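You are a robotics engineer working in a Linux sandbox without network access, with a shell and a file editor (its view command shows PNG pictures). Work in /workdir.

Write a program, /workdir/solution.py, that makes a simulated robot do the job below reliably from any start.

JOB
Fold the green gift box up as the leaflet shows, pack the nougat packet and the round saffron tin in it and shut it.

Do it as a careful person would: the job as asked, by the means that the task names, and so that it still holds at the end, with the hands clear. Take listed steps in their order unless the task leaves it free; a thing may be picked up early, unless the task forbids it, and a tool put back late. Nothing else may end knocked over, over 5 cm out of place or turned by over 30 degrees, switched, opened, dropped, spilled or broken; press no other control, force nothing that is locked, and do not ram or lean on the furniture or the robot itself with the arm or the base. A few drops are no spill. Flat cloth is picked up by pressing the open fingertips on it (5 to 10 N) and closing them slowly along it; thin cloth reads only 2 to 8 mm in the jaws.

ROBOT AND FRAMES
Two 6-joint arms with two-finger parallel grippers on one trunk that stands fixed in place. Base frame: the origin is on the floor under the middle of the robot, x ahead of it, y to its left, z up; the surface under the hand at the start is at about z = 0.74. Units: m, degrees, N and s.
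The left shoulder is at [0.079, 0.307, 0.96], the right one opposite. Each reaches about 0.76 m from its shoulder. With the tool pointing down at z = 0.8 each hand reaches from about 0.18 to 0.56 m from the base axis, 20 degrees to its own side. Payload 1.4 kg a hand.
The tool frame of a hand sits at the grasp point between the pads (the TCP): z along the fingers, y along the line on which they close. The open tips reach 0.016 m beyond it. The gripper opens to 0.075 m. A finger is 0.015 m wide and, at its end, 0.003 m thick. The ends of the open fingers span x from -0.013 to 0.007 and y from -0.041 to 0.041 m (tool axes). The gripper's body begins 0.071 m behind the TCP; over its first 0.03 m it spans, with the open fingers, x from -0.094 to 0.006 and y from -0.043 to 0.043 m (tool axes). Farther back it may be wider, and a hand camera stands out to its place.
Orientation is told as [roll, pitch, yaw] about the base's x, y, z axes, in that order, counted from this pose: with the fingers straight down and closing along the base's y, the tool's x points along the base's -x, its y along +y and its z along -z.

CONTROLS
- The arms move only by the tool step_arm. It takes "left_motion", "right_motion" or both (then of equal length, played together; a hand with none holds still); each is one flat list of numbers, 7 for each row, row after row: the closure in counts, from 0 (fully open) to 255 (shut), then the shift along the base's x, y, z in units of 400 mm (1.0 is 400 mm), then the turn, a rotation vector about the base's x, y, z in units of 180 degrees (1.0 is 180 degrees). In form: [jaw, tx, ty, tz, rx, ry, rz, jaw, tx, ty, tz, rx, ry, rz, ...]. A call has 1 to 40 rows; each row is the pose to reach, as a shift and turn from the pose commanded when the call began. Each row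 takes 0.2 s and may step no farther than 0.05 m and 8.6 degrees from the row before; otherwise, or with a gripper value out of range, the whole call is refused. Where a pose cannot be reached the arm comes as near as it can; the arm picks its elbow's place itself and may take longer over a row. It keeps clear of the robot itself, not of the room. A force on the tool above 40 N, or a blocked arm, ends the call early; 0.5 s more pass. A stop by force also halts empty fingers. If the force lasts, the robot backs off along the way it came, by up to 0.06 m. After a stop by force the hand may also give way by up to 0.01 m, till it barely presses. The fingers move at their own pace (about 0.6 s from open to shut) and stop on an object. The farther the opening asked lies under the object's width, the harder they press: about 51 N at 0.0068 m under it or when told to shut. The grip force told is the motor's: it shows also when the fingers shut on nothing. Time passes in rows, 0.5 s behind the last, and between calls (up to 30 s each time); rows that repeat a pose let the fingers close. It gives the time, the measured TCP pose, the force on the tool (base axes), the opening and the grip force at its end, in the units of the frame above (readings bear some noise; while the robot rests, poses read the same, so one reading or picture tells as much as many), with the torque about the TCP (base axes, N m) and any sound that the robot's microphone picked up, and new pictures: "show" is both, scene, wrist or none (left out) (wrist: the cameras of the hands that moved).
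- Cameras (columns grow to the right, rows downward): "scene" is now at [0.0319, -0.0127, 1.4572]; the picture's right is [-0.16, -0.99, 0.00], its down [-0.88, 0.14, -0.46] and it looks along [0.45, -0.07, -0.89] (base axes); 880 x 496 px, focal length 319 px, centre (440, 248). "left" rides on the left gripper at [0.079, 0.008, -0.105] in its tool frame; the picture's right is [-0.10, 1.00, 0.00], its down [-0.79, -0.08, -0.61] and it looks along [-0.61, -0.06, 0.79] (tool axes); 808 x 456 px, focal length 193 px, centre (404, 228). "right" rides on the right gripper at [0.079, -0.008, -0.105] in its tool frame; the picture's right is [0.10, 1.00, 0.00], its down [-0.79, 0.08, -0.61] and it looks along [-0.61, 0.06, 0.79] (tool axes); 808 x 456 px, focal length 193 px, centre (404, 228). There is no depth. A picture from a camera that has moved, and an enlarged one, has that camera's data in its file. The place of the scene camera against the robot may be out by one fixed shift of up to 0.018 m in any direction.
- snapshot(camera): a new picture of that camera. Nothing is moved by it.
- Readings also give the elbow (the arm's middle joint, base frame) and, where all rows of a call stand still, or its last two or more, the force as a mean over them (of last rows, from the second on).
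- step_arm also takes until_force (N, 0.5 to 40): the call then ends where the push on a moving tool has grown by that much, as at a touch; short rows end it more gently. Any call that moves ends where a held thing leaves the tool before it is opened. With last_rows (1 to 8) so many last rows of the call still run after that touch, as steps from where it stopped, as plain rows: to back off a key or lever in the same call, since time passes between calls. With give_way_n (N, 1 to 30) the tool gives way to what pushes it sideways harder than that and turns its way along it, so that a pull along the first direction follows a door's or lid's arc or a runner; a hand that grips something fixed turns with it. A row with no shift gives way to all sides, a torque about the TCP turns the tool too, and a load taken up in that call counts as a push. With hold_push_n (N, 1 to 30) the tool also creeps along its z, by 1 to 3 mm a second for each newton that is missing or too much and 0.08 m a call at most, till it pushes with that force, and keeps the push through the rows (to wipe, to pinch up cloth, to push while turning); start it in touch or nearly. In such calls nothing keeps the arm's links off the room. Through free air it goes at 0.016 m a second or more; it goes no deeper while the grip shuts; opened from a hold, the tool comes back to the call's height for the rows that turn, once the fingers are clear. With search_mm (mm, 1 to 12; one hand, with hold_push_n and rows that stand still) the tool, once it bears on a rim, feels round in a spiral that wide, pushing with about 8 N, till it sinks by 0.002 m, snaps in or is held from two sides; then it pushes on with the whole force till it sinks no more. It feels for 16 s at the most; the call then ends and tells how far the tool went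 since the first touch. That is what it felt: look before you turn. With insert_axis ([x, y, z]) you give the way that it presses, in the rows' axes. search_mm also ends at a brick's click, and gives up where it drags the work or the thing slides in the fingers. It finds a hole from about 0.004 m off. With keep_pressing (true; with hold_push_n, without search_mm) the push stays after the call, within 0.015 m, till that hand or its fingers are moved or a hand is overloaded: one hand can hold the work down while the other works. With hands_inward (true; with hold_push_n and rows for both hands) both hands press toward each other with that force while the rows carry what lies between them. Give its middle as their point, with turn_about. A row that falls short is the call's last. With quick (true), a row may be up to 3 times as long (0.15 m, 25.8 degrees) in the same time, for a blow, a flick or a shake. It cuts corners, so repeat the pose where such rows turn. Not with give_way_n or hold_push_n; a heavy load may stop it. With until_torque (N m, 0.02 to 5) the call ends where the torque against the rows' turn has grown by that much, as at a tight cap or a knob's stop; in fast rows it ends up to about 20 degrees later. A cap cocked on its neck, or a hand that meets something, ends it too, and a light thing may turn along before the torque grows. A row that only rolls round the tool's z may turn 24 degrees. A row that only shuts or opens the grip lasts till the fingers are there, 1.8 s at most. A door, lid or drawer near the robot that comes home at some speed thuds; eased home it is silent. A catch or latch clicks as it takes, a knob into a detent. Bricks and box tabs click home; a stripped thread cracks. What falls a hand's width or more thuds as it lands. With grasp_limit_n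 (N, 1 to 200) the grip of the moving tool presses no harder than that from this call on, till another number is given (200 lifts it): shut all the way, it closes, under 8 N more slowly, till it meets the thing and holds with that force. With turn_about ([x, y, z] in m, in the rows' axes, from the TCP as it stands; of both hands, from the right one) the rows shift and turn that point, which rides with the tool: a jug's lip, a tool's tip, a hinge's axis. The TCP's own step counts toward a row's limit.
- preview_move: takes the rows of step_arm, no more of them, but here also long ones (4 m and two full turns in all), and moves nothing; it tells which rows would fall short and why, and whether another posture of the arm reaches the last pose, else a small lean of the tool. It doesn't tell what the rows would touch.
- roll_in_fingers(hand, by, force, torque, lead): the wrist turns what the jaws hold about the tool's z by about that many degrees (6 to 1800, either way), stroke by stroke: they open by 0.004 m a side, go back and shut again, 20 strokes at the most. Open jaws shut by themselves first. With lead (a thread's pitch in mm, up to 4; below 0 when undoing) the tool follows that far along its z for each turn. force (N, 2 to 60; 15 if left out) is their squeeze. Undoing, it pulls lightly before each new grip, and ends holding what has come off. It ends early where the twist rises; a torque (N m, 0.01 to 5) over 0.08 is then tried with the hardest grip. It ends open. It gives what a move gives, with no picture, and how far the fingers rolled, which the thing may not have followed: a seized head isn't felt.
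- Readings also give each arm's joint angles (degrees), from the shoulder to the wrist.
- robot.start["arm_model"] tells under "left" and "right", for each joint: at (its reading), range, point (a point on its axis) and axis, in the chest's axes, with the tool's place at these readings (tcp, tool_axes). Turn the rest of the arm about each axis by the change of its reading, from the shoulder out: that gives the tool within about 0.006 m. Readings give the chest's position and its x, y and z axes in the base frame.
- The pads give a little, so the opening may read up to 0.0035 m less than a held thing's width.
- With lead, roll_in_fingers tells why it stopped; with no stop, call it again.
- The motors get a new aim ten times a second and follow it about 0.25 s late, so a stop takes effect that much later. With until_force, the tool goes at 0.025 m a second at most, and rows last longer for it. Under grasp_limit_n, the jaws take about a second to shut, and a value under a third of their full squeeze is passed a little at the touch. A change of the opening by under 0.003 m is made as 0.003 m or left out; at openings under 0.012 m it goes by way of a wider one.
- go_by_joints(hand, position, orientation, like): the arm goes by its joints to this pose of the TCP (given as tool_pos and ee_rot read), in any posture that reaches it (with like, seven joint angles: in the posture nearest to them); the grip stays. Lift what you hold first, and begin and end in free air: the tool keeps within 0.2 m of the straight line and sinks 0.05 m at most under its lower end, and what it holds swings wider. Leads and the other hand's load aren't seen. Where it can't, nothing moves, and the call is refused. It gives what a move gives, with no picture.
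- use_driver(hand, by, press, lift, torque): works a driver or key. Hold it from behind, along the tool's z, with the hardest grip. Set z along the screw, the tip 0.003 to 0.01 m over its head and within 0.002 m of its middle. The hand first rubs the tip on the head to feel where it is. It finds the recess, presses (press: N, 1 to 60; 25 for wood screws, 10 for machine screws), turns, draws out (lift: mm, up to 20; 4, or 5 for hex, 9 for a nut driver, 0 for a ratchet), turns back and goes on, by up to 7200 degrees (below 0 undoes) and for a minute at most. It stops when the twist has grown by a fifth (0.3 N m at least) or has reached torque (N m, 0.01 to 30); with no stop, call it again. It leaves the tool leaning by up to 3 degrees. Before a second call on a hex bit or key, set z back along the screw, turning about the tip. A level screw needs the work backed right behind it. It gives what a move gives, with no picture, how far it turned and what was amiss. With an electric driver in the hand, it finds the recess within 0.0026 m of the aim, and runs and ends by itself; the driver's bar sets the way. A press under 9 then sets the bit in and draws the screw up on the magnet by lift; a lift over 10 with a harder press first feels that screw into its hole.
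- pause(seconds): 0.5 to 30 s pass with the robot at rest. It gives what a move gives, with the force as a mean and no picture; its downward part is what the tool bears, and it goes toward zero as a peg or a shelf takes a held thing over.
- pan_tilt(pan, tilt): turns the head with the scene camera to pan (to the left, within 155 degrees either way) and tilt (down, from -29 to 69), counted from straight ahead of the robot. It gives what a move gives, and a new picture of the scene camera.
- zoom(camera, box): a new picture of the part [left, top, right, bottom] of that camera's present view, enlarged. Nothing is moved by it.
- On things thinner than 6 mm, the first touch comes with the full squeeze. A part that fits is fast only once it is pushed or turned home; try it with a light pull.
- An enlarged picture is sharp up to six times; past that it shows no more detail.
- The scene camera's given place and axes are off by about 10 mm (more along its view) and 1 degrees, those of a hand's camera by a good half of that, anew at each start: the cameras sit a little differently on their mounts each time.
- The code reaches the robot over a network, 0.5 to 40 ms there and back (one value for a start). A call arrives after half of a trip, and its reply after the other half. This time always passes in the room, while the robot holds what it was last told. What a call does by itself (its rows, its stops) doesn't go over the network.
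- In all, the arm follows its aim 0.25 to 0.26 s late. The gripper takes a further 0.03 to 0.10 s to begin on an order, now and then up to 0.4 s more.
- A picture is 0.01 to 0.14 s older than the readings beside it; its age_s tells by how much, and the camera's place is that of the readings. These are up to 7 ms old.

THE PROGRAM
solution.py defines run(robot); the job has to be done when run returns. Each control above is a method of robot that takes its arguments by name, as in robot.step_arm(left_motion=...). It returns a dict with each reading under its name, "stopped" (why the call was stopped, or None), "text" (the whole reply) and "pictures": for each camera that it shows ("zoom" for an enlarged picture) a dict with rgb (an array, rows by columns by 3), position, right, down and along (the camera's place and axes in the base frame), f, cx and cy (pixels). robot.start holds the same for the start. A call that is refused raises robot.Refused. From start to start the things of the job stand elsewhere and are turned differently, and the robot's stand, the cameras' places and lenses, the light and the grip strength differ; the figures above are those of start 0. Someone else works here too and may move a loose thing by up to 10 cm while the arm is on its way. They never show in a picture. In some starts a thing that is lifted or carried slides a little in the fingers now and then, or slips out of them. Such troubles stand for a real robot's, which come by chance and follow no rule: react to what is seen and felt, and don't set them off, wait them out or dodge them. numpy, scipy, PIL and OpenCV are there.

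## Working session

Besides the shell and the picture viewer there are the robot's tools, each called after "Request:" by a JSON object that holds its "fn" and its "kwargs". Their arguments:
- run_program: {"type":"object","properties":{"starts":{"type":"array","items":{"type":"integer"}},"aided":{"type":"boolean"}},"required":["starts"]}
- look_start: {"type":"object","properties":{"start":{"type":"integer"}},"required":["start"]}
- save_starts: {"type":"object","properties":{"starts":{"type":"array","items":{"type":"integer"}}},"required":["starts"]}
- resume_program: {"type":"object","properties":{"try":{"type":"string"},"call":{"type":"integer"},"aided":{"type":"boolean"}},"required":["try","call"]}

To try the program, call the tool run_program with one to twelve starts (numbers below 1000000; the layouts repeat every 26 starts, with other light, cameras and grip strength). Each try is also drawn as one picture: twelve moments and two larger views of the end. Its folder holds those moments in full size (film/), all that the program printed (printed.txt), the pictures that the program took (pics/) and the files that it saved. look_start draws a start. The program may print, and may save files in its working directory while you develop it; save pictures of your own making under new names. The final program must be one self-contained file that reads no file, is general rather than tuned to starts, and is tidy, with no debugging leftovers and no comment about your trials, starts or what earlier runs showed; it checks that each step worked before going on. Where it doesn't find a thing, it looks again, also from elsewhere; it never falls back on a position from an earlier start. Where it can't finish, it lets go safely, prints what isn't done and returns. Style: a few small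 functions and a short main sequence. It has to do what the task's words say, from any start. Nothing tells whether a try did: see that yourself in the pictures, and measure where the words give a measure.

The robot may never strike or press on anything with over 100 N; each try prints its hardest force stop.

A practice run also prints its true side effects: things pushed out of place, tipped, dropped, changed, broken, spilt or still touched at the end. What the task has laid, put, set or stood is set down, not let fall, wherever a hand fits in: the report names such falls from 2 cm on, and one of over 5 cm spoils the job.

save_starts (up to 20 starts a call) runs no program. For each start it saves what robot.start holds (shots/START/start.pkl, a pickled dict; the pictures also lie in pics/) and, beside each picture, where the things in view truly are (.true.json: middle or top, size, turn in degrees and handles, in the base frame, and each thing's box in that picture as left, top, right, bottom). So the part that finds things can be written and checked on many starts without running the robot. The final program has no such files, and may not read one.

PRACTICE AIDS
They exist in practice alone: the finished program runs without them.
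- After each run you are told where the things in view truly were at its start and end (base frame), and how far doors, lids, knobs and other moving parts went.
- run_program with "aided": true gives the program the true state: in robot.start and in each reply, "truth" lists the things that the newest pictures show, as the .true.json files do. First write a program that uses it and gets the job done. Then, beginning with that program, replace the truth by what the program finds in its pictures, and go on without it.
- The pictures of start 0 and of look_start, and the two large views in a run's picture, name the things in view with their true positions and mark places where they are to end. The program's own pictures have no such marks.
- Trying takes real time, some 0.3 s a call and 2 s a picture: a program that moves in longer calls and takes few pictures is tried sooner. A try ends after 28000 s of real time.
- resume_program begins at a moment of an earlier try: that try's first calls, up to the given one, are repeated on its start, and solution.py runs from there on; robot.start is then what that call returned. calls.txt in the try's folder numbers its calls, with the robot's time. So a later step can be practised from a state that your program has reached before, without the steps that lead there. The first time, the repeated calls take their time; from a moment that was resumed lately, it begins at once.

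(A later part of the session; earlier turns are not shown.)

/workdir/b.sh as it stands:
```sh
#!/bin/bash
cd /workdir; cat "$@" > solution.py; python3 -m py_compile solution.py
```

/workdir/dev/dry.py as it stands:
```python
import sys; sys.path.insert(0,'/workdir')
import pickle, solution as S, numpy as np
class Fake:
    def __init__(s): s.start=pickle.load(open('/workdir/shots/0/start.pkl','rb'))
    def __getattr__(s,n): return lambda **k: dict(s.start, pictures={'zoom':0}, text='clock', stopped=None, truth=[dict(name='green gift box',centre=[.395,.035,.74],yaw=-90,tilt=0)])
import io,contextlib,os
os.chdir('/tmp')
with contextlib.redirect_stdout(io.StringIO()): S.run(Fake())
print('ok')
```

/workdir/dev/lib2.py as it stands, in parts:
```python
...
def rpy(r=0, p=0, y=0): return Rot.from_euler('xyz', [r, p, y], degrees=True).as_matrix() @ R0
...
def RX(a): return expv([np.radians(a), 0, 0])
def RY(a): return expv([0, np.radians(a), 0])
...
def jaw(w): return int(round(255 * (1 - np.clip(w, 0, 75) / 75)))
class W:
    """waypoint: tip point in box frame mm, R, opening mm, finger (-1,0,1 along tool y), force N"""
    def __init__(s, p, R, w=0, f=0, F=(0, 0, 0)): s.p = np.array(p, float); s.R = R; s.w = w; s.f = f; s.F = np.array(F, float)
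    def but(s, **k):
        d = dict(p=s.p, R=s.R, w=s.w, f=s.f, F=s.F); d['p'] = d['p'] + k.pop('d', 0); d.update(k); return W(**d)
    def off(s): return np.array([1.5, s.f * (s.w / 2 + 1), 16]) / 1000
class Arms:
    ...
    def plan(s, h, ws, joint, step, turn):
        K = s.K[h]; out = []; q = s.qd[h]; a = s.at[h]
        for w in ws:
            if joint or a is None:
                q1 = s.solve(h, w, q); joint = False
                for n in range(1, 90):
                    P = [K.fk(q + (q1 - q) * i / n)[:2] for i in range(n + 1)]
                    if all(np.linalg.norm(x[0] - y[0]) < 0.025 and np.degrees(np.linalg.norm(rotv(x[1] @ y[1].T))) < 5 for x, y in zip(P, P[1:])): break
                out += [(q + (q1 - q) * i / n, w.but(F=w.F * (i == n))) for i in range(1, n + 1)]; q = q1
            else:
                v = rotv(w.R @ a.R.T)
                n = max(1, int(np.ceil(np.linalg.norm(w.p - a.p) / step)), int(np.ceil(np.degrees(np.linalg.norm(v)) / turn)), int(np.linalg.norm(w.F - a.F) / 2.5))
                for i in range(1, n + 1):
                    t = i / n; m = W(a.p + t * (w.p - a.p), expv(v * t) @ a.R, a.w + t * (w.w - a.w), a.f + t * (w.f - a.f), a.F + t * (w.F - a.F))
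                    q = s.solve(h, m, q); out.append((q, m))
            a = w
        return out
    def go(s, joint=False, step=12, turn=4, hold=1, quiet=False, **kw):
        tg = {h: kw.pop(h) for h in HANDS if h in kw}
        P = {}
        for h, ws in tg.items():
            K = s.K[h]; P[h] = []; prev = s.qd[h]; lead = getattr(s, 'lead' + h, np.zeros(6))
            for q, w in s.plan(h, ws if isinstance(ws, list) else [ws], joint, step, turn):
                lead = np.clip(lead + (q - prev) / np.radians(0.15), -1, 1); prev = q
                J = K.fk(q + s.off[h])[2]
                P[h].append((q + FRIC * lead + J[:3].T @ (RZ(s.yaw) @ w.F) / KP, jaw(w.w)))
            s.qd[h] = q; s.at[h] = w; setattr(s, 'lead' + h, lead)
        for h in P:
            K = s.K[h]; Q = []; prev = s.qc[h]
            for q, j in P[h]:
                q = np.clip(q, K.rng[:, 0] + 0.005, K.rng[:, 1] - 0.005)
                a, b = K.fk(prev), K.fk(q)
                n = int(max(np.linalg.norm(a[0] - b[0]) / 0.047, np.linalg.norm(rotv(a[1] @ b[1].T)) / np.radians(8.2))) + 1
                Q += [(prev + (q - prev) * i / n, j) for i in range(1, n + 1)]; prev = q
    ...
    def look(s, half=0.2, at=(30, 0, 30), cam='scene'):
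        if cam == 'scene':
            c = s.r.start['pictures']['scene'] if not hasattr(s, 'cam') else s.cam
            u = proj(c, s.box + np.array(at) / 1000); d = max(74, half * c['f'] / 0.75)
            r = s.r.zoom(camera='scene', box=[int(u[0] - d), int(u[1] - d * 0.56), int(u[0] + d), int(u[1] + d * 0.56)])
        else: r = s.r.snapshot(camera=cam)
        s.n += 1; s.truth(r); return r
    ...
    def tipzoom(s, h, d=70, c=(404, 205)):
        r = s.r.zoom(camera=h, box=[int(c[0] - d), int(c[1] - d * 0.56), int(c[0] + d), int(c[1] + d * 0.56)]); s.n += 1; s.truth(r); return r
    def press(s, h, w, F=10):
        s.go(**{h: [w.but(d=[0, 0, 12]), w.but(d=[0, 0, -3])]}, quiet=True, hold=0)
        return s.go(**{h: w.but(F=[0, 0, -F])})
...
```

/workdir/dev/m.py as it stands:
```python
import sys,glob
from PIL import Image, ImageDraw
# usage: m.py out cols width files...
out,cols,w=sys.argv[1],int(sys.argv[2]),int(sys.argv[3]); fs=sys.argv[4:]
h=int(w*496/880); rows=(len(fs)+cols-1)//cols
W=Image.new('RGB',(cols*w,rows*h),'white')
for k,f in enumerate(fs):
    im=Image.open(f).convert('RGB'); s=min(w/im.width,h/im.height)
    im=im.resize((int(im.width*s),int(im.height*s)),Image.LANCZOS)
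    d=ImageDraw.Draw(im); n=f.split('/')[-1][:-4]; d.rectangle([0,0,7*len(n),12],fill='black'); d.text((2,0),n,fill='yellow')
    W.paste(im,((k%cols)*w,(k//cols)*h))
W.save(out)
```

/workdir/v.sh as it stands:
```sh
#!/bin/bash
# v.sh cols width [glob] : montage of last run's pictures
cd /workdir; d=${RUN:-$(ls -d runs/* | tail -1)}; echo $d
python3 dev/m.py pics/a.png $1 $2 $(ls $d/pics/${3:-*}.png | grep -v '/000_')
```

View /workdir/pics/a.png

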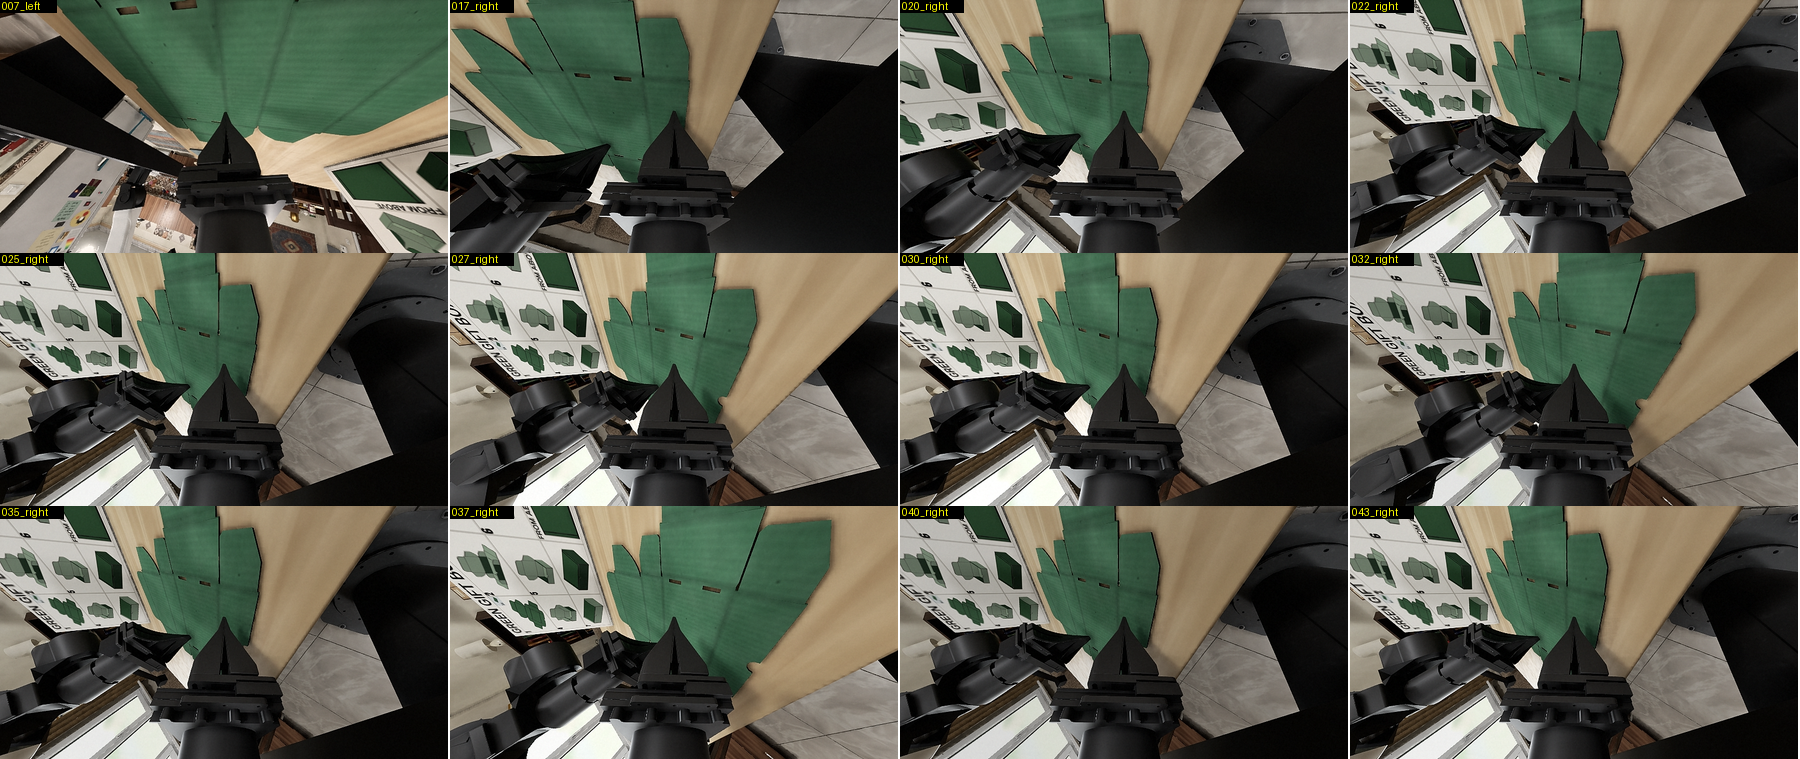

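```bash
cd /workdir; cat > dev/e4.py <<'EOF'
def run(robot):
    A = Arms(robot)
    h = W([0, 70, 40], RX(-25) @ rpy(0, 0, -90))
    def R(t): return RX(t) @ rpy()
    s = W([0, -232, 25], R(3))
    A.go(left=h, right=s)
    A.press('left', h.but(p=[0, 70, 3]), 16)
    A.press('right', s.but(p=[0, -230, 0]), 1.5)
    A.go(right=[s.but(p=[0, -220, 0], F=[0, 1, -1.5]), s.but(p=[0, -220, 0], F=[0, 4, -1.5])], step=4)
    A.go(right=[s.but(p=[0, -220, 0], F=[0, 4, 0]), s.but(p=[0, -219, 15], F=[0, 4, 0])], step=2); A.look(cam='right')
    A.go(right=[s.but(p=[0, -215, 30], F=[0, 3.5, 0]), s.but(p=[0, -208, 45], F=[0, 3, 0])], step=2); A.look(cam='right')
    A.go(right=[s.but(p=[0, -195, 62], F=[0, 2, 0])], step=2); A.look(cam='right')
    A.go(right=[s.but(p=[0, -240, 62])], step=10); A.look(cam='right')
    def arc(a, r=45, t=45):
        c, n = np.cos(np.radians(a)), np.sin(np.radians(a))
        return W([0, -93 - r * c - 3 * n, r * n + 1.5 - 3 * c], R(t))
    A.go(right=[W([0, -240, 30], R(55)), W([0, -235, 2], R(55)), W([0, -195, 3], R(55)), W([0, -160, 25], R(55))]); A.look(cam='right')
    for a in (60, 90, 120):
        A.go(right=[arc(b, 45, 55) for b in range(30, a, 15)] + [arc(a, 45, 55)], step=8); A.look(cam='right')
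        A.go(right=[arc(b, 45, 55) for b in range(a, 20, -15)] + [arc(10, 70, 55)], step=8); A.look(cam='right')
    robot.pause(seconds=20); A.look(cam='right')
EOF
./b.sh dev/lib2.py dev/e4.py; python3 dev/dry.py 2>&1 | tail -3
```

```text
ok
```

Request:
{"fn": "run_program", "kwargs": {"starts": [0], "aided": true}}

```text
start 0: the program ran to its end; ended at 69 s after 30 calls; force stops 0; side effects: gift box is still touched; picture: runs/012_start0/film.png
truly, at the start (base frame, m): green gift box middle [0.345, 0.05, 0.741], turned -90.0 degrees; nougat packet middle [0.385, -0.315, 0.756], turned -75.0 degrees; green gift box inside top [0.349, 0.05, 0.743], turned -90.0 degrees; round saffron tin middle [0.296, -0.338, 0.756], turned -75.0 degrees; sweets board middle [0.339, -0.327, 0.744], turned -75.0 degrees; green gift box left inner wall middle [0.345, 0.238, 0.741], turned to 0.0 degrees (shut 90.0, open 0.0); green gift box left wall top middle [0.345, 0.206, 0.741], turned to 0.0 degrees (shut 90.0, open 0.0); green gift box right inner wall middle [0.345, -0.138, 0.741], turned to 0.0 degrees (shut 90.0, open 0.0); green gift box left outer wall middle [0.345, 0.173, 0.741], turned to -0.0 degrees (shut 90.0, open 0.0); green gift box right wall top middle [0.345, -0.106, 0.741], turned to 0.0 degrees (shut 90.0, open 0.0); green gift box left front ear middle [0.26, 0.165, 0.741], turned to -0.0 degrees (shut 90.0, open 0.0); green gift box right outer wall middle [0.345, -0.073, 0.741], turned to -0.0 degrees (shut 90.0, open 0.0); green gift box left back ear middle [0.43, 0.165, 0.741], turned to 0.0 degrees (shut 90.0, open 0.0); green gift box right back ear middle [0.43, -0.065, 0.741], turned to 0.0 degrees (shut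 90.0, open 0.0); green gift box right front ear middle [0.26, -0.065, 0.741], turned to -0.0 degrees (shut 90.0, open 0.0); green gift box right lid wing middle [0.516, -0.054, 0.741], turned to 0.0 degrees (shut 90.0, open 0.0)
truly, at the end (base frame, m): green gift box middle [0.345, 0.05, 0.741], turned -90.0 degrees; nougat packet middle [0.376, -0.27, 0.756], turned -80.0 degrees; green gift box inside top [0.349, 0.05, 0.743], turned -90.0 degrees; round saffron tin middle [0.296, -0.338, 0.756], turned -75.0 degrees; green gift box right inner wall middle [0.345, -0.138, 0.743], turned to 0.9 degrees (shut 90.0, open 0.0); green gift box right wall top middle [0.345, -0.106, 0.742], turned to 1.0 degrees (shut 90.0, open 0.0); green gift box left outer wall middle [0.345, 0.173, 0.741], turned to 0.0 degrees (shut 90.0, open 0.0); green gift box right outer wall middle [0.345, -0.073, 0.742], turned to 0.4 degrees (shut 90.0, open 0.0); green gift box left wall top middle [0.345, 0.206, 0.741], turned to -0.0 degrees (shut 90.0, open 0.0); green gift box left front ear middle [0.26, 0.165, 0.741], turned to 0.0 degrees (shut 90.0, open 0.0); green gift box left back ear middle [0.43, 0.165, 0.741], turned to 0.0 degrees (shut 90.0, open 0.0); green gift box right back ear middle [0.43, -0.065, 0.742], turned to -0.0 degrees (shut 90.0, open 0.0); green gift box right front ear middle [0.26, -0.065, 0.742], turned to -0.0 degrees (shut 90.0, open 0.0); green gift box left inner wall middle [0.345, 0.238, 0.741], turned to -0.0 degrees (shut 90.0, open 0.0); green gift box front wall middle [0.259, 0.05, 0.741], turned to 0.0 degrees (shut 90.0, open 0.0); green gift box back wall middle [0.431, 0.05, 0.741], turned to 0.0 degrees (shut 90.0, open 0.0)
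truly, parts that move: green gift box left inner wall turns from 90 (shut) to 0 (open) degrees: 0 at the start, 0 to 0 on the way, -0 at the end; green gift box left wall top turns from 90 (shut) to 0 (open) degrees: 0 at the start, 0 to 0 on the way, -0 at the end; green gift box right inner wall turns from 90 (shut) to 0 (open) degrees: 0 at the start, 0 to 0.9 on the way, 0.9 at the end; green gift box left outer wall turns from 90 (shut) to 0 (open) degrees: -0 at the start, -0 to -0 on the way, 0 at the end; green gift box right wall top turns from 90 (shut) to 0 (open) degrees: 0 at the start, 0 to 1.1 on the way, 1 at the end; green gift box left front ear turns from 90 (shut) to 0 (open) degrees: -0 at the start, -0 to -0 on the way, 0 at the end; green gift box right outer wall turns from 90 (shut) to 0 (open) degrees: -0 at the start, -0 to 0.5 on the way, 0.4 at the end; green gift box left back ear turns from 90 (shut) to 0 (open) degrees: 0 at the start, 0 to 0 on the way, 0 at the end
1 l [ 0. 70. 40.] err [-0.8 -0.5 -1.9] w 0.0 | 1 r [   0. -232.   25.] err [-2.6  2.2 -2.1] w 0.0 | 
3 l [ 0. 70.  3.] err [-5.7  2.2 -0.7] w 0.0 | 
5 r [   0. -230.    0.] err [-2.7  0.9 -1.5] w 0.0 | 
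6 r [   0. -220.    0.] err [-2.5  1.5 -0.9] w 0.0 | 
7 r [   0. -219.   15.] err [ 3.5 19.   1.2] w 0.0 | 
   T8 RWT=1 box [0. 0. 1.] 0.0 tilt 0
9 r [   0. -208.   45.] err [ 0.8 15.5 -0.1] w 0.0 | 
   T10 RWT=1 box [0. 0. 1.] 0.0 tilt 0
11 r [   0. -195.   62.] err [-1.2 11.3  0.1] w 0.0 | 
   T12 RWT=1 box [0. 0. 1.] 0.0 tilt 0
13 r [   0. -240.   62.] err [-1.7  4.8 -1.7] w 0.0 | 
   T14 RWT=1 box [0. 0. 1.] 0.0 tilt 0
15 r [   0. -160.   25.] err [-3.9  0.2 -1.6] w 0.0 | 
   T16 RWT=1 box [0. 0. 1.] 0.0 tilt 0
17 r [   0. -118.   39.] err [-1.4 -0.3 -1.9] w 0.0 | 
   T18 RWT=1 box [0. 0. 1.] 0.0 tilt 0
19 r [   0. -162.   11.] err [ 2.7 -1.1 -0.3] w 0.0 | 
   T20 RWT=1 box [0. 0. 1.] 0.0 tilt 0
21 r [  0. -96.  46.] err [-1.6 -0.9 -1.2] w 0.0 | 
   T22 RWT=1 box [0. 0. 1.] 0.0 tilt 0
23 r [   0. -162.   11.] err [ 1.9 -0.2  0.9] w 0.0 | 
   T24 RWT=1 box [0. 0. 1.] 0.0 tilt 0
25 r [  0. -73.  42.] err [0.6 1.6 1.8] w 0.0 | 
   T26 RWT=1 box [0. 0. 1.] 0.0 tilt 0
27 r [   0. -162.   11.] err [ 0.  -0.4 -0.2] w 0.0 | 
   T28 RWT=1 box [0. 0. 1.] 0.0 tilt 0
   T29 RWT=1 box [0. 0. 1.] 0.0 tilt 0
```

```bash
cd /workdir; ./v.sh 4 450
```

```text
runs/012_start0
```

View /workdir/pics/a.png

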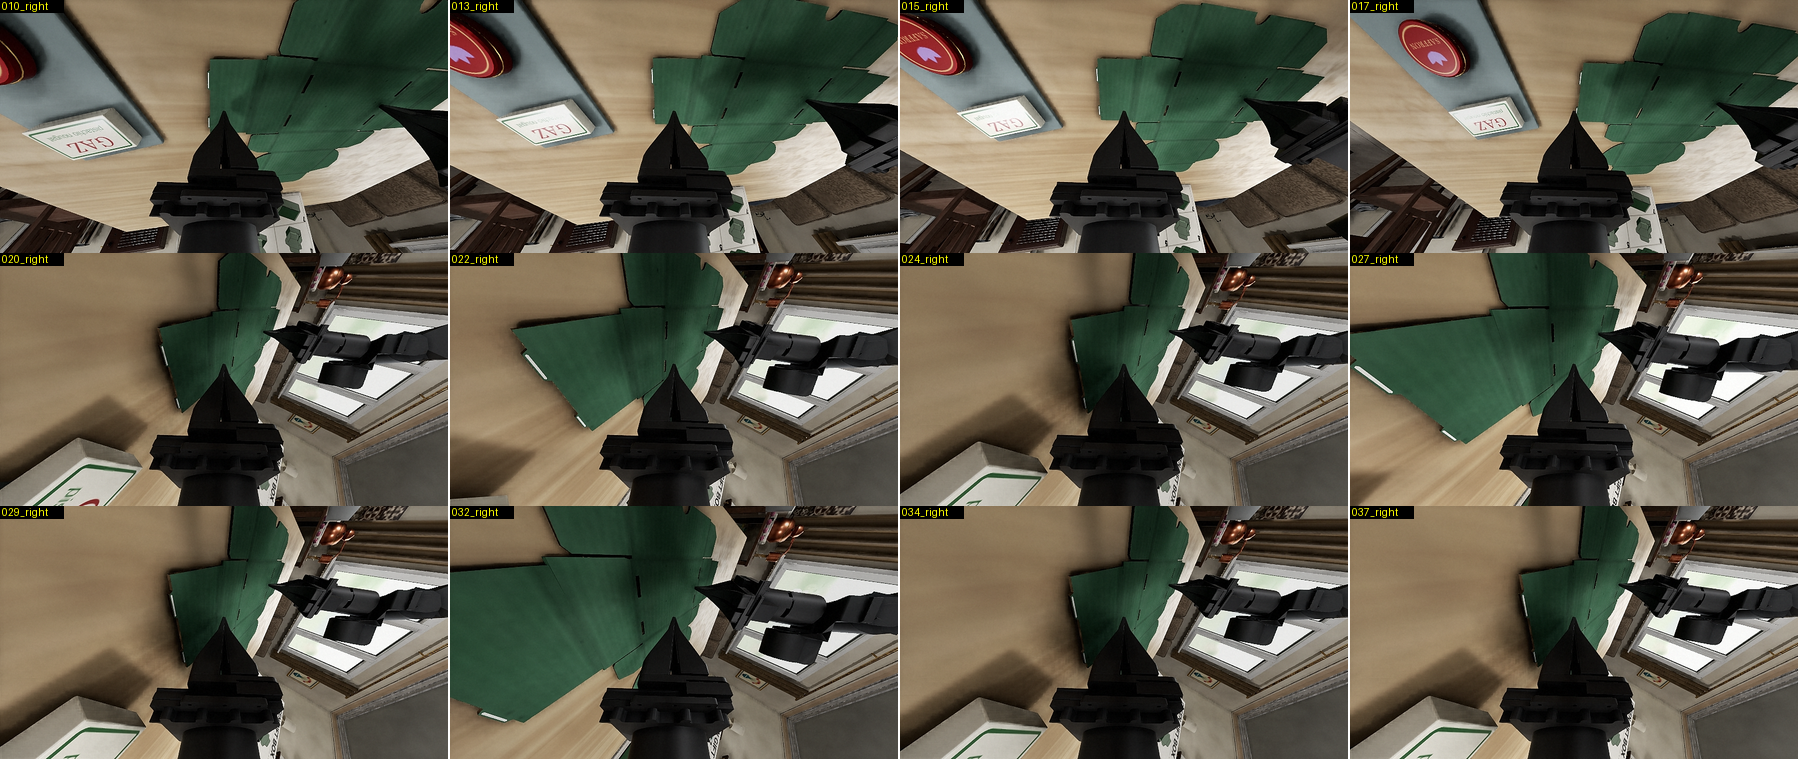

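```bash
cd /workdir; cat > dev/e4.py <<'EOF'
def run(robot):
    A = Arms(robot)
    h = W([0, 70, 40], RX(-25) @ rpy(0, 0, -90))
    def R(t): return RX(t) @ rpy()
    A.go(left=h, right=W([0, -232, 25], R(3)), quiet=True)
    A.press('left', h.but(p=[0, 70, 3]), 16)
    for t, w, F in [(10, 60, 3), (10, 60, 1.5), (25, 40, 3), (5, 0, 3), (15, 0, 3), (40, 40, 3)]:
        print('TRIAL', t, w, F)
        s = W([0, -230, 25], R(t), w, -1)
        A.go(right=s, quiet=True)
        A.go(right=[s.but(p=[0, -230, 8]), s.but(p=[0, -230, -3]), s.but(p=[0, -230, 0], F=[0, 0, -3]), s.but(p=[0, -219, 0], F=[0, 1.5, -3]), s.but(p=[0, -219, 0], F=[0, F + 1, -3])], step=4)
        A.go(right=[s.but(p=[0, -219, 0], F=[0, F, -1.5]), s.but(p=[0, -219, 0], F=[0, F, 0]), s.but(p=[0, -219, 5], F=[0, F, 0])], step=1); A.tipzoom('right', 110)
        A.go(right=s.but(p=[0, -218, 18], F=[0, F, 0]), step=2); A.tipzoom('right', 110)
        A.go(right=[s.but(p=[0, -240, 25]), s.but(p=[0, -240, 45]), s.but(p=[0, -210, 45]), s.but(p=[0, -210, 0]), s.but(p=[0, -210, 0], F=[0, 0, -3]), s.but(p=[0, -210, 30])], quiet=True)
EOF
./b.sh dev/lib2.py dev/e4.py; python3 dev/dry.py 2>&1 | tail -3
```

```text
ok
```

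Request:
{"fn": "run_program", "kwargs": {"starts": [0], "aided": true}}

```text
start 0: the program ran to its end; ended at 85 s after 45 calls; force stops 0; side effects: gift box is still touched; picture: runs/013_start0/film.png
truly, at the start (base frame, m): green gift box middle [0.345, 0.05, 0.741], turned -90.0 degrees; nougat packet middle [0.385, -0.315, 0.756], turned -75.0 degrees; green gift box inside top [0.349, 0.05, 0.743], turned -90.0 degrees; round saffron tin middle [0.296, -0.338, 0.756], turned -75.0 degrees; sweets board middle [0.339, -0.327, 0.744], turned -75.0 degrees; green gift box left inner wall middle [0.345, 0.238, 0.741], turned to 0.0 degrees (shut 90.0, open 0.0); green gift box left wall top middle [0.345, 0.206, 0.741], turned to 0.0 degrees (shut 90.0, open 0.0); green gift box right inner wall middle [0.345, -0.138, 0.741], turned to 0.0 degrees (shut 90.0, open 0.0); green gift box left outer wall middle [0.345, 0.173, 0.741], turned to -0.0 degrees (shut 90.0, open 0.0); green gift box right wall top middle [0.345, -0.106, 0.741], turned to 0.0 degrees (shut 90.0, open 0.0); green gift box left front ear middle [0.26, 0.165, 0.741], turned to -0.0 degrees (shut 90.0, open 0.0); green gift box right outer wall middle [0.345, -0.073, 0.741], turned to -0.0 degrees (shut 90.0, open 0.0); green gift box left back ear middle [0.43, 0.165, 0.741], turned to 0.0 degrees (shut 90.0, open 0.0); green gift box right back ear middle [0.43, -0.065, 0.741], turned to 0.0 degrees (shut 90.0, open 0.0); green gift box right front ear middle [0.26, -0.065, 0.741], turned to -0.0 degrees (shut 90.0, open 0.0); green gift box right lid wing middle [0.516, -0.054, 0.741], turned to 0.0 degrees (shut 90.0, open 0.0)
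truly, at the end (base frame, m): green gift box middle [0.345, 0.05, 0.741], turned -90.0 degrees; nougat packet middle [0.385, -0.315, 0.756], turned -75.0 degrees; green gift box inside top [0.349, 0.05, 0.743], turned -90.0 degrees; round saffron tin middle [0.296, -0.338, 0.756], turned -75.0 degrees; green gift box left outer wall middle [0.345, 0.173, 0.741], turned to 0.0 degrees (shut 90.0, open 0.0); green gift box right inner wall middle [0.345, -0.138, 0.741], turned to 0.0 degrees (shut 90.0, open 0.0); green gift box right wall top middle [0.345, -0.106, 0.742], turned to -0.1 degrees (shut 90.0, open 0.0); green gift box left wall top middle [0.345, 0.206, 0.741], turned to -0.0 degrees (shut 90.0, open 0.0); green gift box left front ear middle [0.26, 0.165, 0.742], turned to 0.0 degrees (shut 90.0, open 0.0); green gift box left back ear middle [0.43, 0.165, 0.742], turned to 0.0 degrees (shut 90.0, open 0.0); green gift box right outer wall middle [0.345, -0.073, 0.742], turned to 0.0 degrees (shut 90.0, open 0.0); green gift box left inner wall middle [0.345, 0.238, 0.741], turned to -0.0 degrees (shut 90.0, open 0.0); green gift box front wall middle [0.259, 0.05, 0.742], turned to 0.0 degrees (shut 90.0, open 0.0); green gift box back wall middle [0.431, 0.05, 0.741], turned to 0.0 degrees (shut 90.0, open 0.0); green gift box right back ear middle [0.43, -0.065, 0.742], turned to 0.0 degrees (shut 90.0, open 0.0); green gift box right front ear middle [0.26, -0.065, 0.742], turned to 0.0 degrees (shut 90.0, open 0.0)
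truly, parts that move: green gift box left inner wall turns from 90 (shut) to 0 (open) degrees: 0 at the start, 0 to 0 on the way, -0 at the end; green gift box left wall top turns from 90 (shut) to 0 (open) degrees: 0 at the start, 0 to 0 on the way, -0 at the end; green gift box right inner wall turns from 90 (shut) to 0 (open) degrees: 0 at the start, 0 to 2.5 on the way, 0 at the end; green gift box left outer wall turns from 90 (shut) to 0 (open) degrees: -0 at the start, -0 to -0 on the way, 0 at the end; green gift box right wall top turns from 90 (shut) to 0 (open) degrees: 0 at the start, -0.1 to 3 on the way, -0.1 at the end; green gift box left front ear turns from 90 (shut) to 0 (open) degrees: -0 at the start, -0 to -0 on the way, 0 at the end; green gift box right outer wall turns from 90 (shut) to 0 (open) degrees: -0 at the start, -0 to 5.2 on the way, 0 at the end; green gift box left back ear turns from 90 (shut) to 0 (open) degrees: 0 at the start, 0 to 0 on the way, 0 at the end
3 l [ 0. 70.  3.] err [-5.3  1.9 -0.2] w 0.0 | 
TRIAL 10 60 3
5 r [   0. -219.    0.] err [-3.   2.  -1.7] w 0.0605 | 
6 r [   0. -219.    5.] err [-3.   2.  -1.7] w 0.0605 | 
   T7 ROW=2 box [0. 0. 1.] 0.0 tilt 0
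8 r [   0. -218.   18.] err [-2.7  2.  -1.6] w 0.0605 | 
   T9 RIW=2 ROW=5 RWT=3 box [0. 0. 1.] 0.0 tilt 0
TRIAL 10 60 1.5
12 r [   0. -219.    0.] err [-1.6  1.6 -1.7] w 0.0605 | 
13 r [   0. -219.    5.] err [-1.3  1.1 -2.7] w 0.0605 | 
   T14 ROW=1 box [0. 0. 1.] 0.0 tilt 0
15 r [   0. -218.   18.] err [ 2.3  3.6 -0.4] w 0.0602 | 
   T16 RIW=1 RWT=1 box [0. 0. 1.] 0.0 tilt 0
TRIAL 25 40 3
19 r [   0. -219.    0.] err [ 3.1  1.1 -0.7] w 0.0406 | 
20 r [   0. -219.    5.] err [1.7 7.9 1.2] w 0.0403 | 
   T21 box [0. 0. 1.] 0.0 tilt 0
22 r [   0. -218.   18.] err [-0.4  7.8  0.8] w 0.0403 | 
   T23 box [0. 0. 1.] 0.0 tilt 0
TRIAL 5 0 3
26 r [   0. -219.    0.] err [-2.5 -0.8 -2.1] w 0.0 | 
27 r [   0. -219.    5.] err [-2.  -0.6 -2.7] w 0.0 | 
   T28 ROW=1 box [0. 0. 1.] 0.0 tilt 0
29 r [   0. -218.   18.] err [-2.1 -0.3 -2.2] w 0.0 | 
   T30 RIW=2 ROW=5 RWT=3 box [0. 0. 1.] 0.0 tilt 0
TRIAL 15 0 3
33 r [   0. -219.    0.] err [ 2.3 10.6  0.8] w 0.0 | 
34 r [   0. -219.    5.] err [ 1.9 12.5  1.8] w 0.0 | 
   T35 box [0. 0. 1.] 0.0 tilt 0
36 r [   0. -218.   18.] err [ 0.8 11.2  2.8] w 0.0 | 
   T37 box [0. 0. 1.] 0.0 tilt 0
TRIAL 40 40 3
40 r [   0. -219.    0.] err [-0.8  0.6 -1.2] w 0.0406 | 
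41 r [   0. -219.    5.] err [-5.   6.1  0.8] w 0.0403 | 
   T42 box [0. 0. 1.] 0.0 tilt 0
43 r [   0. -218.   18.] err [-4.   6.5  2.4] w 0.0403 | 
   T44 box [0. 0. 1.] 0.0 tilt 0
```

```bash
cd /workdir; ./v.sh 4 450
```

```text
runs/013_start0
```

View /workdir/pics/a.png

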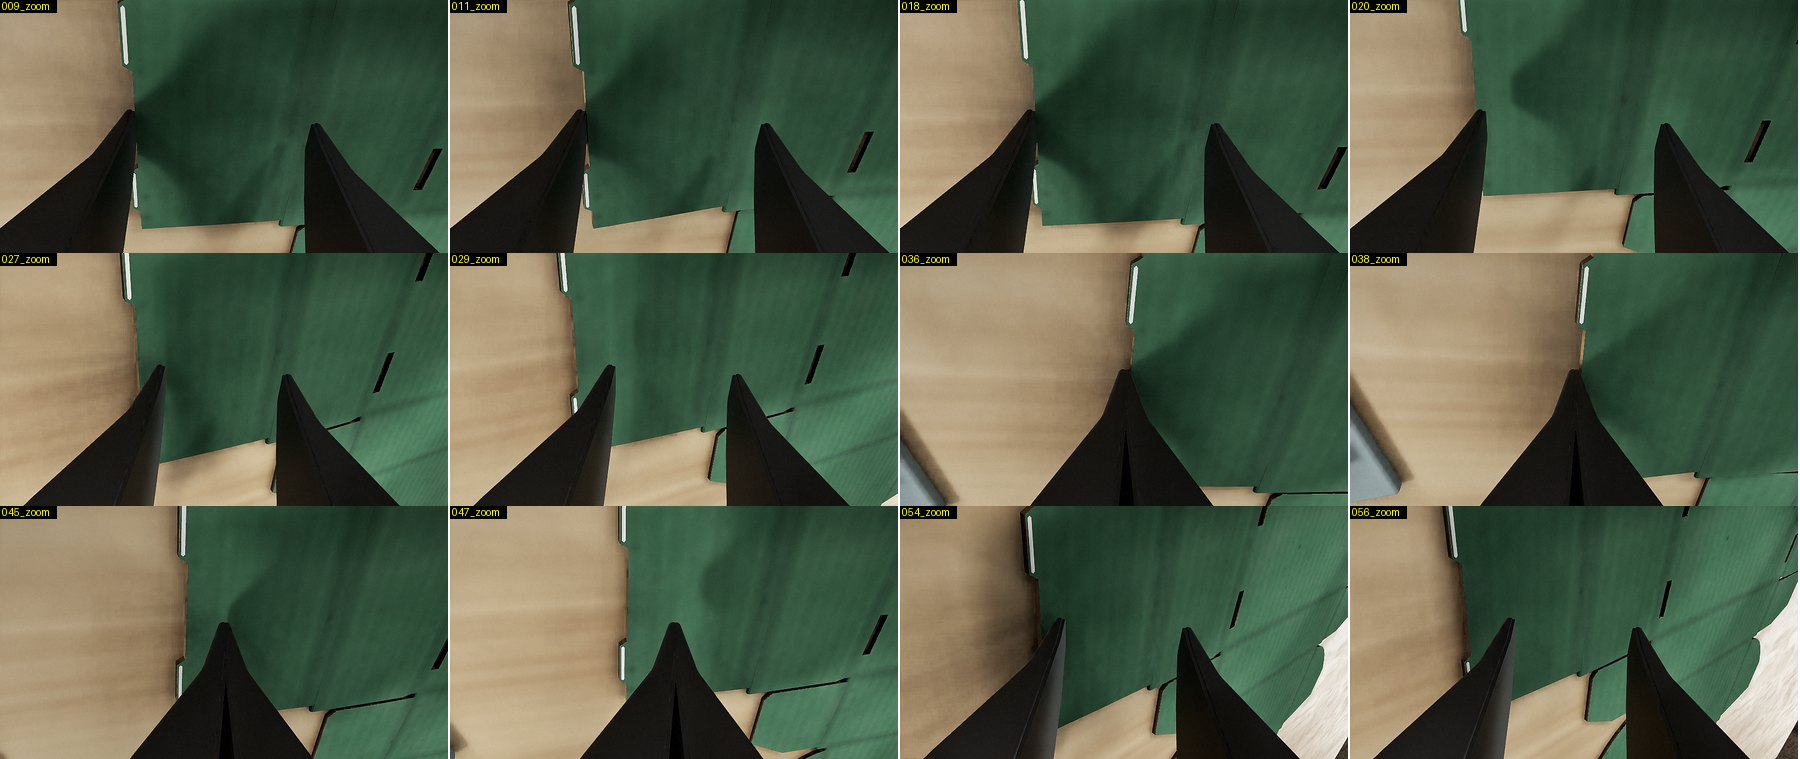

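```bash
cd /workdir; cat > dev/e4.py <<'EOF'
def run(robot):
    A = Arms(robot)
    h = W([0, 70, 40], RX(-25) @ rpy(0, 0, -90))
    def R(t): return RX(t) @ rpy()
    A.go(left=h, right=W([0, -232, 25], R(3)), quiet=True)
    A.press('left', h.but(p=[0, 70, 3]), 16)
    s = W([0, -230, 25], R(7), 60, -1); F = 4
    A.go(right=s, quiet=True)
    A.go(right=[s.but(p=[0, -228, 8]), s.but(p=[0, -228, -3]), s.but(p=[0, -228, 0], F=[0, 0, -4]), s.but(p=[0, -219, 0], F=[0, 2.5, -4]), s.but(p=[0, -219, 0], F=[0, F + 1, -4])], step=4)
    A.go(right=[s.but(p=[0, -219, 0], F=[0, F, -2]), s.but(p=[0, -219, 0], F=[0, F, 0]), s.but(p=[0, -219, 5], F=[0, F, 0])], step=1)
    A.go(right=s.but(p=[0, -216, 25], F=[0, F, 0]), step=2); A.look(cam='right')
    A.go(right=s.but(p=[0, -207, 45], F=[0, 3.5, -0.5], R=R(12)), step=2); A.look(cam='right')
    A.go(right=s.but(p=[0, -190, 65], F=[0, 2.5, -0.5], R=R(20)), step=2); A.look(cam='right')
    A.go(right=[s.but(p=[0, -225, 65], R=R(20)), s.but(p=[0, -245, 65], R=R(20))], step=10); A.look(cam='right')
    def arc(a, r=45, t=45):
        c, n = np.cos(np.radians(a)), np.sin(np.radians(a))
        return W([0, -93 - r * c - 3 * n, r * n + 1.5 - 3 * c], R(t))
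    A.go(right=[W([0, -235, 40], R(25)), W([0, -228, 3], R(25)), W([0, -205, 3], R(35)), W([0, -160, 20], R(50))]); A.look(cam='right')
    for a in (60, 90, 120):
        A.go(right=[arc(b, 45, 55) for b in range(30, a, 15)] + [arc(a, 45, 55)], step=8); A.look(cam='right')
        A.go(right=[arc(b, 45, 55) for b in range(a, 20, -15)] + [arc(8, 80, 50)], step=8); A.look(cam='right')
    robot.pause(seconds=20); A.look(cam='right')
EOF
./b.sh dev/lib2.py dev/e4.py; python3 dev/dry.py 2>&1 | tail -3
```

```text
ok
```

Request:
{"fn": "run_program", "kwargs": {"starts": [0], "aided": true}}

```text
start 0: the program ran to its end; ended at 72 s after 30 calls; force stops 0; side effects: gift box is still touched; picture: runs/014_start0/film.png
truly, at the start (base frame, m): green gift box middle [0.345, 0.05, 0.741], turned -90.0 degrees; nougat packet middle [0.385, -0.315, 0.756], turned -75.0 degrees; green gift box inside top [0.349, 0.05, 0.743], turned -90.0 degrees; round saffron tin middle [0.296, -0.338, 0.756], turned -75.0 degrees; sweets board middle [0.339, -0.327, 0.744], turned -75.0 degrees; green gift box left inner wall middle [0.345, 0.238, 0.741], turned to 0.0 degrees (shut 90.0, open 0.0); green gift box left wall top middle [0.345, 0.206, 0.741], turned to 0.0 degrees (shut 90.0, open 0.0); green gift box right inner wall middle [0.345, -0.138, 0.741], turned to 0.0 degrees (shut 90.0, open 0.0); green gift box left outer wall middle [0.345, 0.173, 0.741], turned to -0.0 degrees (shut 90.0, open 0.0); green gift box right wall top middle [0.345, -0.106, 0.741], turned to 0.0 degrees (shut 90.0, open 0.0); green gift box left front ear middle [0.26, 0.165, 0.741], turned to -0.0 degrees (shut 90.0, open 0.0); green gift box right outer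 wall middle [0.345, -0.073, 0.741], turned to -0.0 degrees (shut 90.0, open 0.0); green gift box left back ear middle [0.43, 0.165, 0.741], turned to 0.0 degrees (shut 90.0, open 0.0); green gift box right back ear middle [0.43, -0.065, 0.741], turned to 0.0 degrees (shut 90.0, open 0.0); green gift box right front ear middle [0.26, -0.065, 0.741], turned to -0.0 degrees (shut 90.0, open 0.0); green gift box right lid wing middle [0.516, -0.054, 0.741], turned to 0.0 degrees (shut 90.0, open 0.0)
truly, at the end (base frame, m): green gift box middle [0.345, 0.05, 0.741], turned -90.0 degrees; nougat packet middle [0.385, -0.315, 0.756], turned -75.0 degrees; green gift box inside top [0.349, 0.05, 0.743], turned -90.0 degrees; round saffron tin middle [0.296, -0.338, 0.756], turned -75.0 degrees; green gift box right inner wall middle [0.345, -0.138, 0.742], turned to 0.1 degrees (shut 90.0, open 0.0); green gift box right wall top middle [0.345, -0.106, 0.742], turned to -0.1 degrees (shut 90.0, open 0.0); green gift box left outer wall middle [0.345, 0.173, 0.742], turned to 0.1 degrees (shut 90.0, open 0.0); green gift box right outer wall middle [0.345, -0.073, 0.742], turned to 0.0 degrees (shut 90.0, open 0.0); green gift box left wall top middle [0.345, 0.206, 0.742], turned to -0.0 degrees (shut 90.0, open 0.0); green gift box left front ear middle [0.26, 0.165, 0.742], turned to 0.1 degrees (shut 90.0, open 0.0); green gift box left back ear middle [0.43, 0.165, 0.742], turned to 0.1 degrees (shut 90.0, open 0.0); green gift box right back ear middle [0.43, -0.065, 0.742], turned to 0.0 degrees (shut 90.0, open 0.0); green gift box left inner wall middle [0.345, 0.238, 0.742], turned to -0.0 degrees (shut 90.0, open 0.0); green gift box right front ear middle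 [0.26, -0.065, 0.742], turned to -0.0 degrees (shut 90.0, open 0.0); green gift box front wall middle [0.259, 0.05, 0.741], turned to 0.0 degrees (shut 90.0, open 0.0); green gift box back wall middle [0.431, 0.05, 0.741], turned to -0.0 degrees (shut 90.0, open 0.0)
truly, parts that move: green gift box left inner wall turns from 90 (shut) to 0 (open) degrees: 0 at the start, 0 to 0 on the way, -0 at the end; green gift box left wall top turns from 90 (shut) to 0 (open) degrees: 0 at the start, 0 to 0 on the way, -0 at the end; green gift box right inner wall turns from 90 (shut) to 0 (open) degrees: 0 at the start, -0.2 to 4.7 on the way, 0.1 at the end; green gift box left outer wall turns from 90 (shut) to 0 (open) degrees: -0 at the start, -0 to 0.1 on the way, 0.1 at the end; green gift box right wall top turns from 90 (shut) to 0 (open) degrees: 0 at the start, -0.2 to 5.2 on the way, -0.1 at the end; green gift box left front ear turns from 90 (shut) to 0 (open) degrees: -0 at the start, -0 to 0.1 on the way, 0.1 at the end; green gift box right outer wall turns from 90 (shut) to 0 (open) degrees: -0 at the start, -0 to 6.6 on the way, 0 at the end; green gift box left back ear turns from 90 (shut) to 0 (open) degrees: 0 at the start, 0 to 0.1 on the way, 0.1 at the end
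3 l [ 0. 70.  3.] err [-6.   2.3 -0.5] w 0.0 | 
5 r [   0. -219.    0.] err [-0.5  2.7 -1.8] w 0.0602 | 
6 r [   0. -219.    5.] err [-0.4  2.2 -3. ] w 0.0602 | 
7 r [   0. -216.   25.] err [-0.   1.6 -1.5] w 0.0602 | 
   T8 RIW=5 ROW=7 RWT=5 box [0. 0. 1.] 0.0 tilt 0
9 r [   0. -207.   45.] err [-1.  10.   0.4] w 0.0599 | 
   T10 box [0. 0. 1.] 0.0 tilt 0
11 r [   0. -190.   65.] err [-3.2  7.8 -1. ] w 0.0599 | 
   T12 box [0. 0. 1.] 0.0 tilt 0
13 r [   0. -245.   65.] err [-4.2  1.6 -2.1] w 0.0599 | 
   T14 box [0. 0. 1.] 0.0 tilt 0
15 r [   0. -160.   20.] err [ 0.  -1.  -0.1] w 0.0 | 
   T16 box [0. 0. 1.] 0.0 tilt 0
17 r [   0. -118.   39.] err [-2.3 -1.1 -1.3] w 0.0 | 
   T18 box [0. 0. 1.] 0.0 tilt 0
19 r [   0. -173.   10.] err [1.7 0.4 1.1] w 0.0 | 
   T20 box [0. 0. 1.] 0.0 tilt 0
21 r [  0. -96.  46.] err [-1.7 -1.3 -1.5] w 0.0 | 
   T22 box [0. 0. 1.] 0.0 tilt 0
23 r [   0. -173.   10.] err [-0.5  1.3  0.5] w 0.0 | 
   T24 box [0. 0. 1.] 0.0 tilt 0
25 r [  0. -73.  42.] err [ 1.5 -0.1  1.6] w 0.0 | 
   T26 box [0. 0. 1.] 0.0 tilt 0
27 r [   0. -173.   10.] err [-0.5  0.7  0.5] w 0.0 | 
   T28 box [0. 0. 1.] 0.0 tilt 0
   T29 box [0. 0. 1.] 0.0 tilt 0
```

```bash
cd /workdir; ./v.sh 4 450
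```

```text
runs/014_start0
```

View /workdir/pics/a.png

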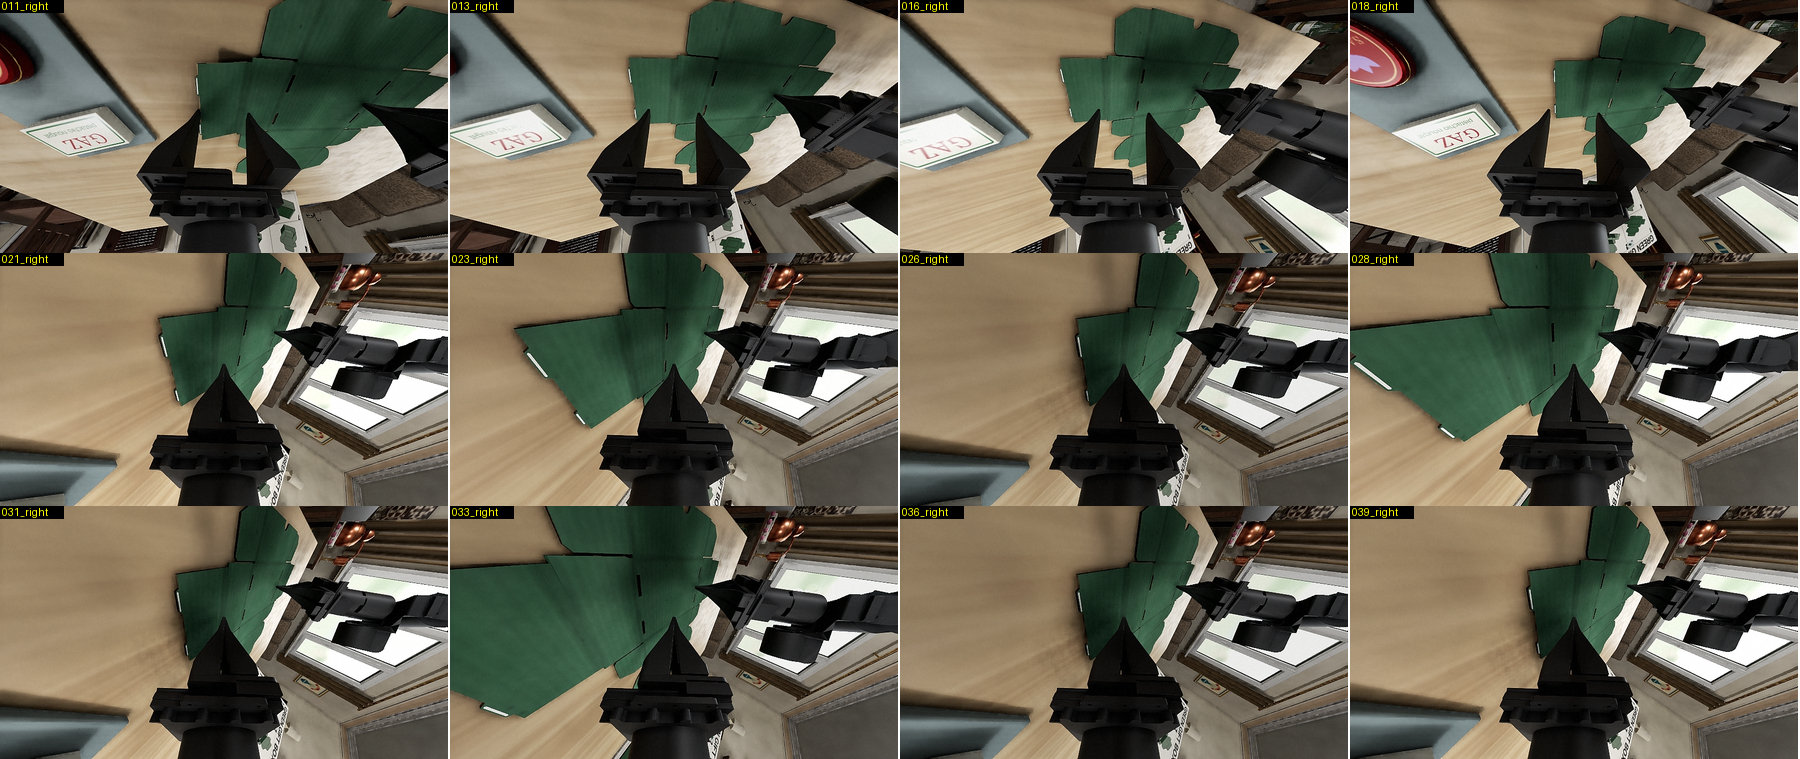

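```bash
cd /workdir; python3 - <<'EOF'
s=open('/workdir/dev/lib2.py').read()
s=s.replace("def __init__(s, p, R, w=0, f=0, F=(0, 0, 0)): s.p","def __init__(s, p, R, w=0, f=0, F=(0, 0, 0), j=None): s.j = j; s.p")
s=s.replace("f=s.f, F=s.F);","f=s.f, F=s.F, j=s.j);")
s=s.replace("a.F + t * (w.F - a.F))","a.F + t * (w.F - a.F), w.j)")
s=s.replace("jaw(w.w)))","jaw(w.w) if w.j is None else w.j))")
open('/workdir/dev/lib2.py','w').write(s)
EOF
cat > dev/e4.py <<'EOF'
def run(robot):
    A = Arms(robot)
    y = -45
    def R(t): return RY(t) @ rpy(0, 0, 90)
    s = W([-47, y, 25], R(-2.5), 73, -1)
    A.go(right=s, quiet=True)
    for top in (15, 30, 50):
        A.go(right=s, quiet=True, grasp_limit_n=200)
        A.press('right', s.but(p=[-47, y, 3]), 12)
        g = s.but(p=[-48, y, 3], F=[0, 0, -12], j=255, w=67)
        A.go(right=g, grasp_limit_n=4, hold=5); A.look(cam='right')
        A.go(right=g.but(R=R(top), w=66), turn=1.5); A.look(cam='right')
        if top == 50: break
        A.go(right=g.but(R=R(top * 0.4), w=66), turn=2); A.look(cam='right')
        A.go(right=g.but(R=R(top * 0.4), w=75, j=0), hold=3); A.look(cam='right')
        A.go(right=s.but(w=75), quiet=True)
    A.go(right=g.but(R=R(top), w=75, j=0), hold=3); A.look(cam='right')
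    A.go(right=s.but(w=75, R=R(top), d=[10, 0, 10]), quiet=True); A.look(cam='right')
EOF
./b.sh dev/lib2.py dev/e4.py; python3 dev/dry.py 2>&1 | tail -3
```

```text
    assert e < 1e-3, (h, w.p, np.degrees(qq), e)
           ^^^^^^^^
AssertionError: ('right', array([-48., -45.,   3.]), array([ 46.9568,  73.2965,  45.7778,  88.    ,  62.1115, -50.5533]), np.float64(0.013757112305954005))
```

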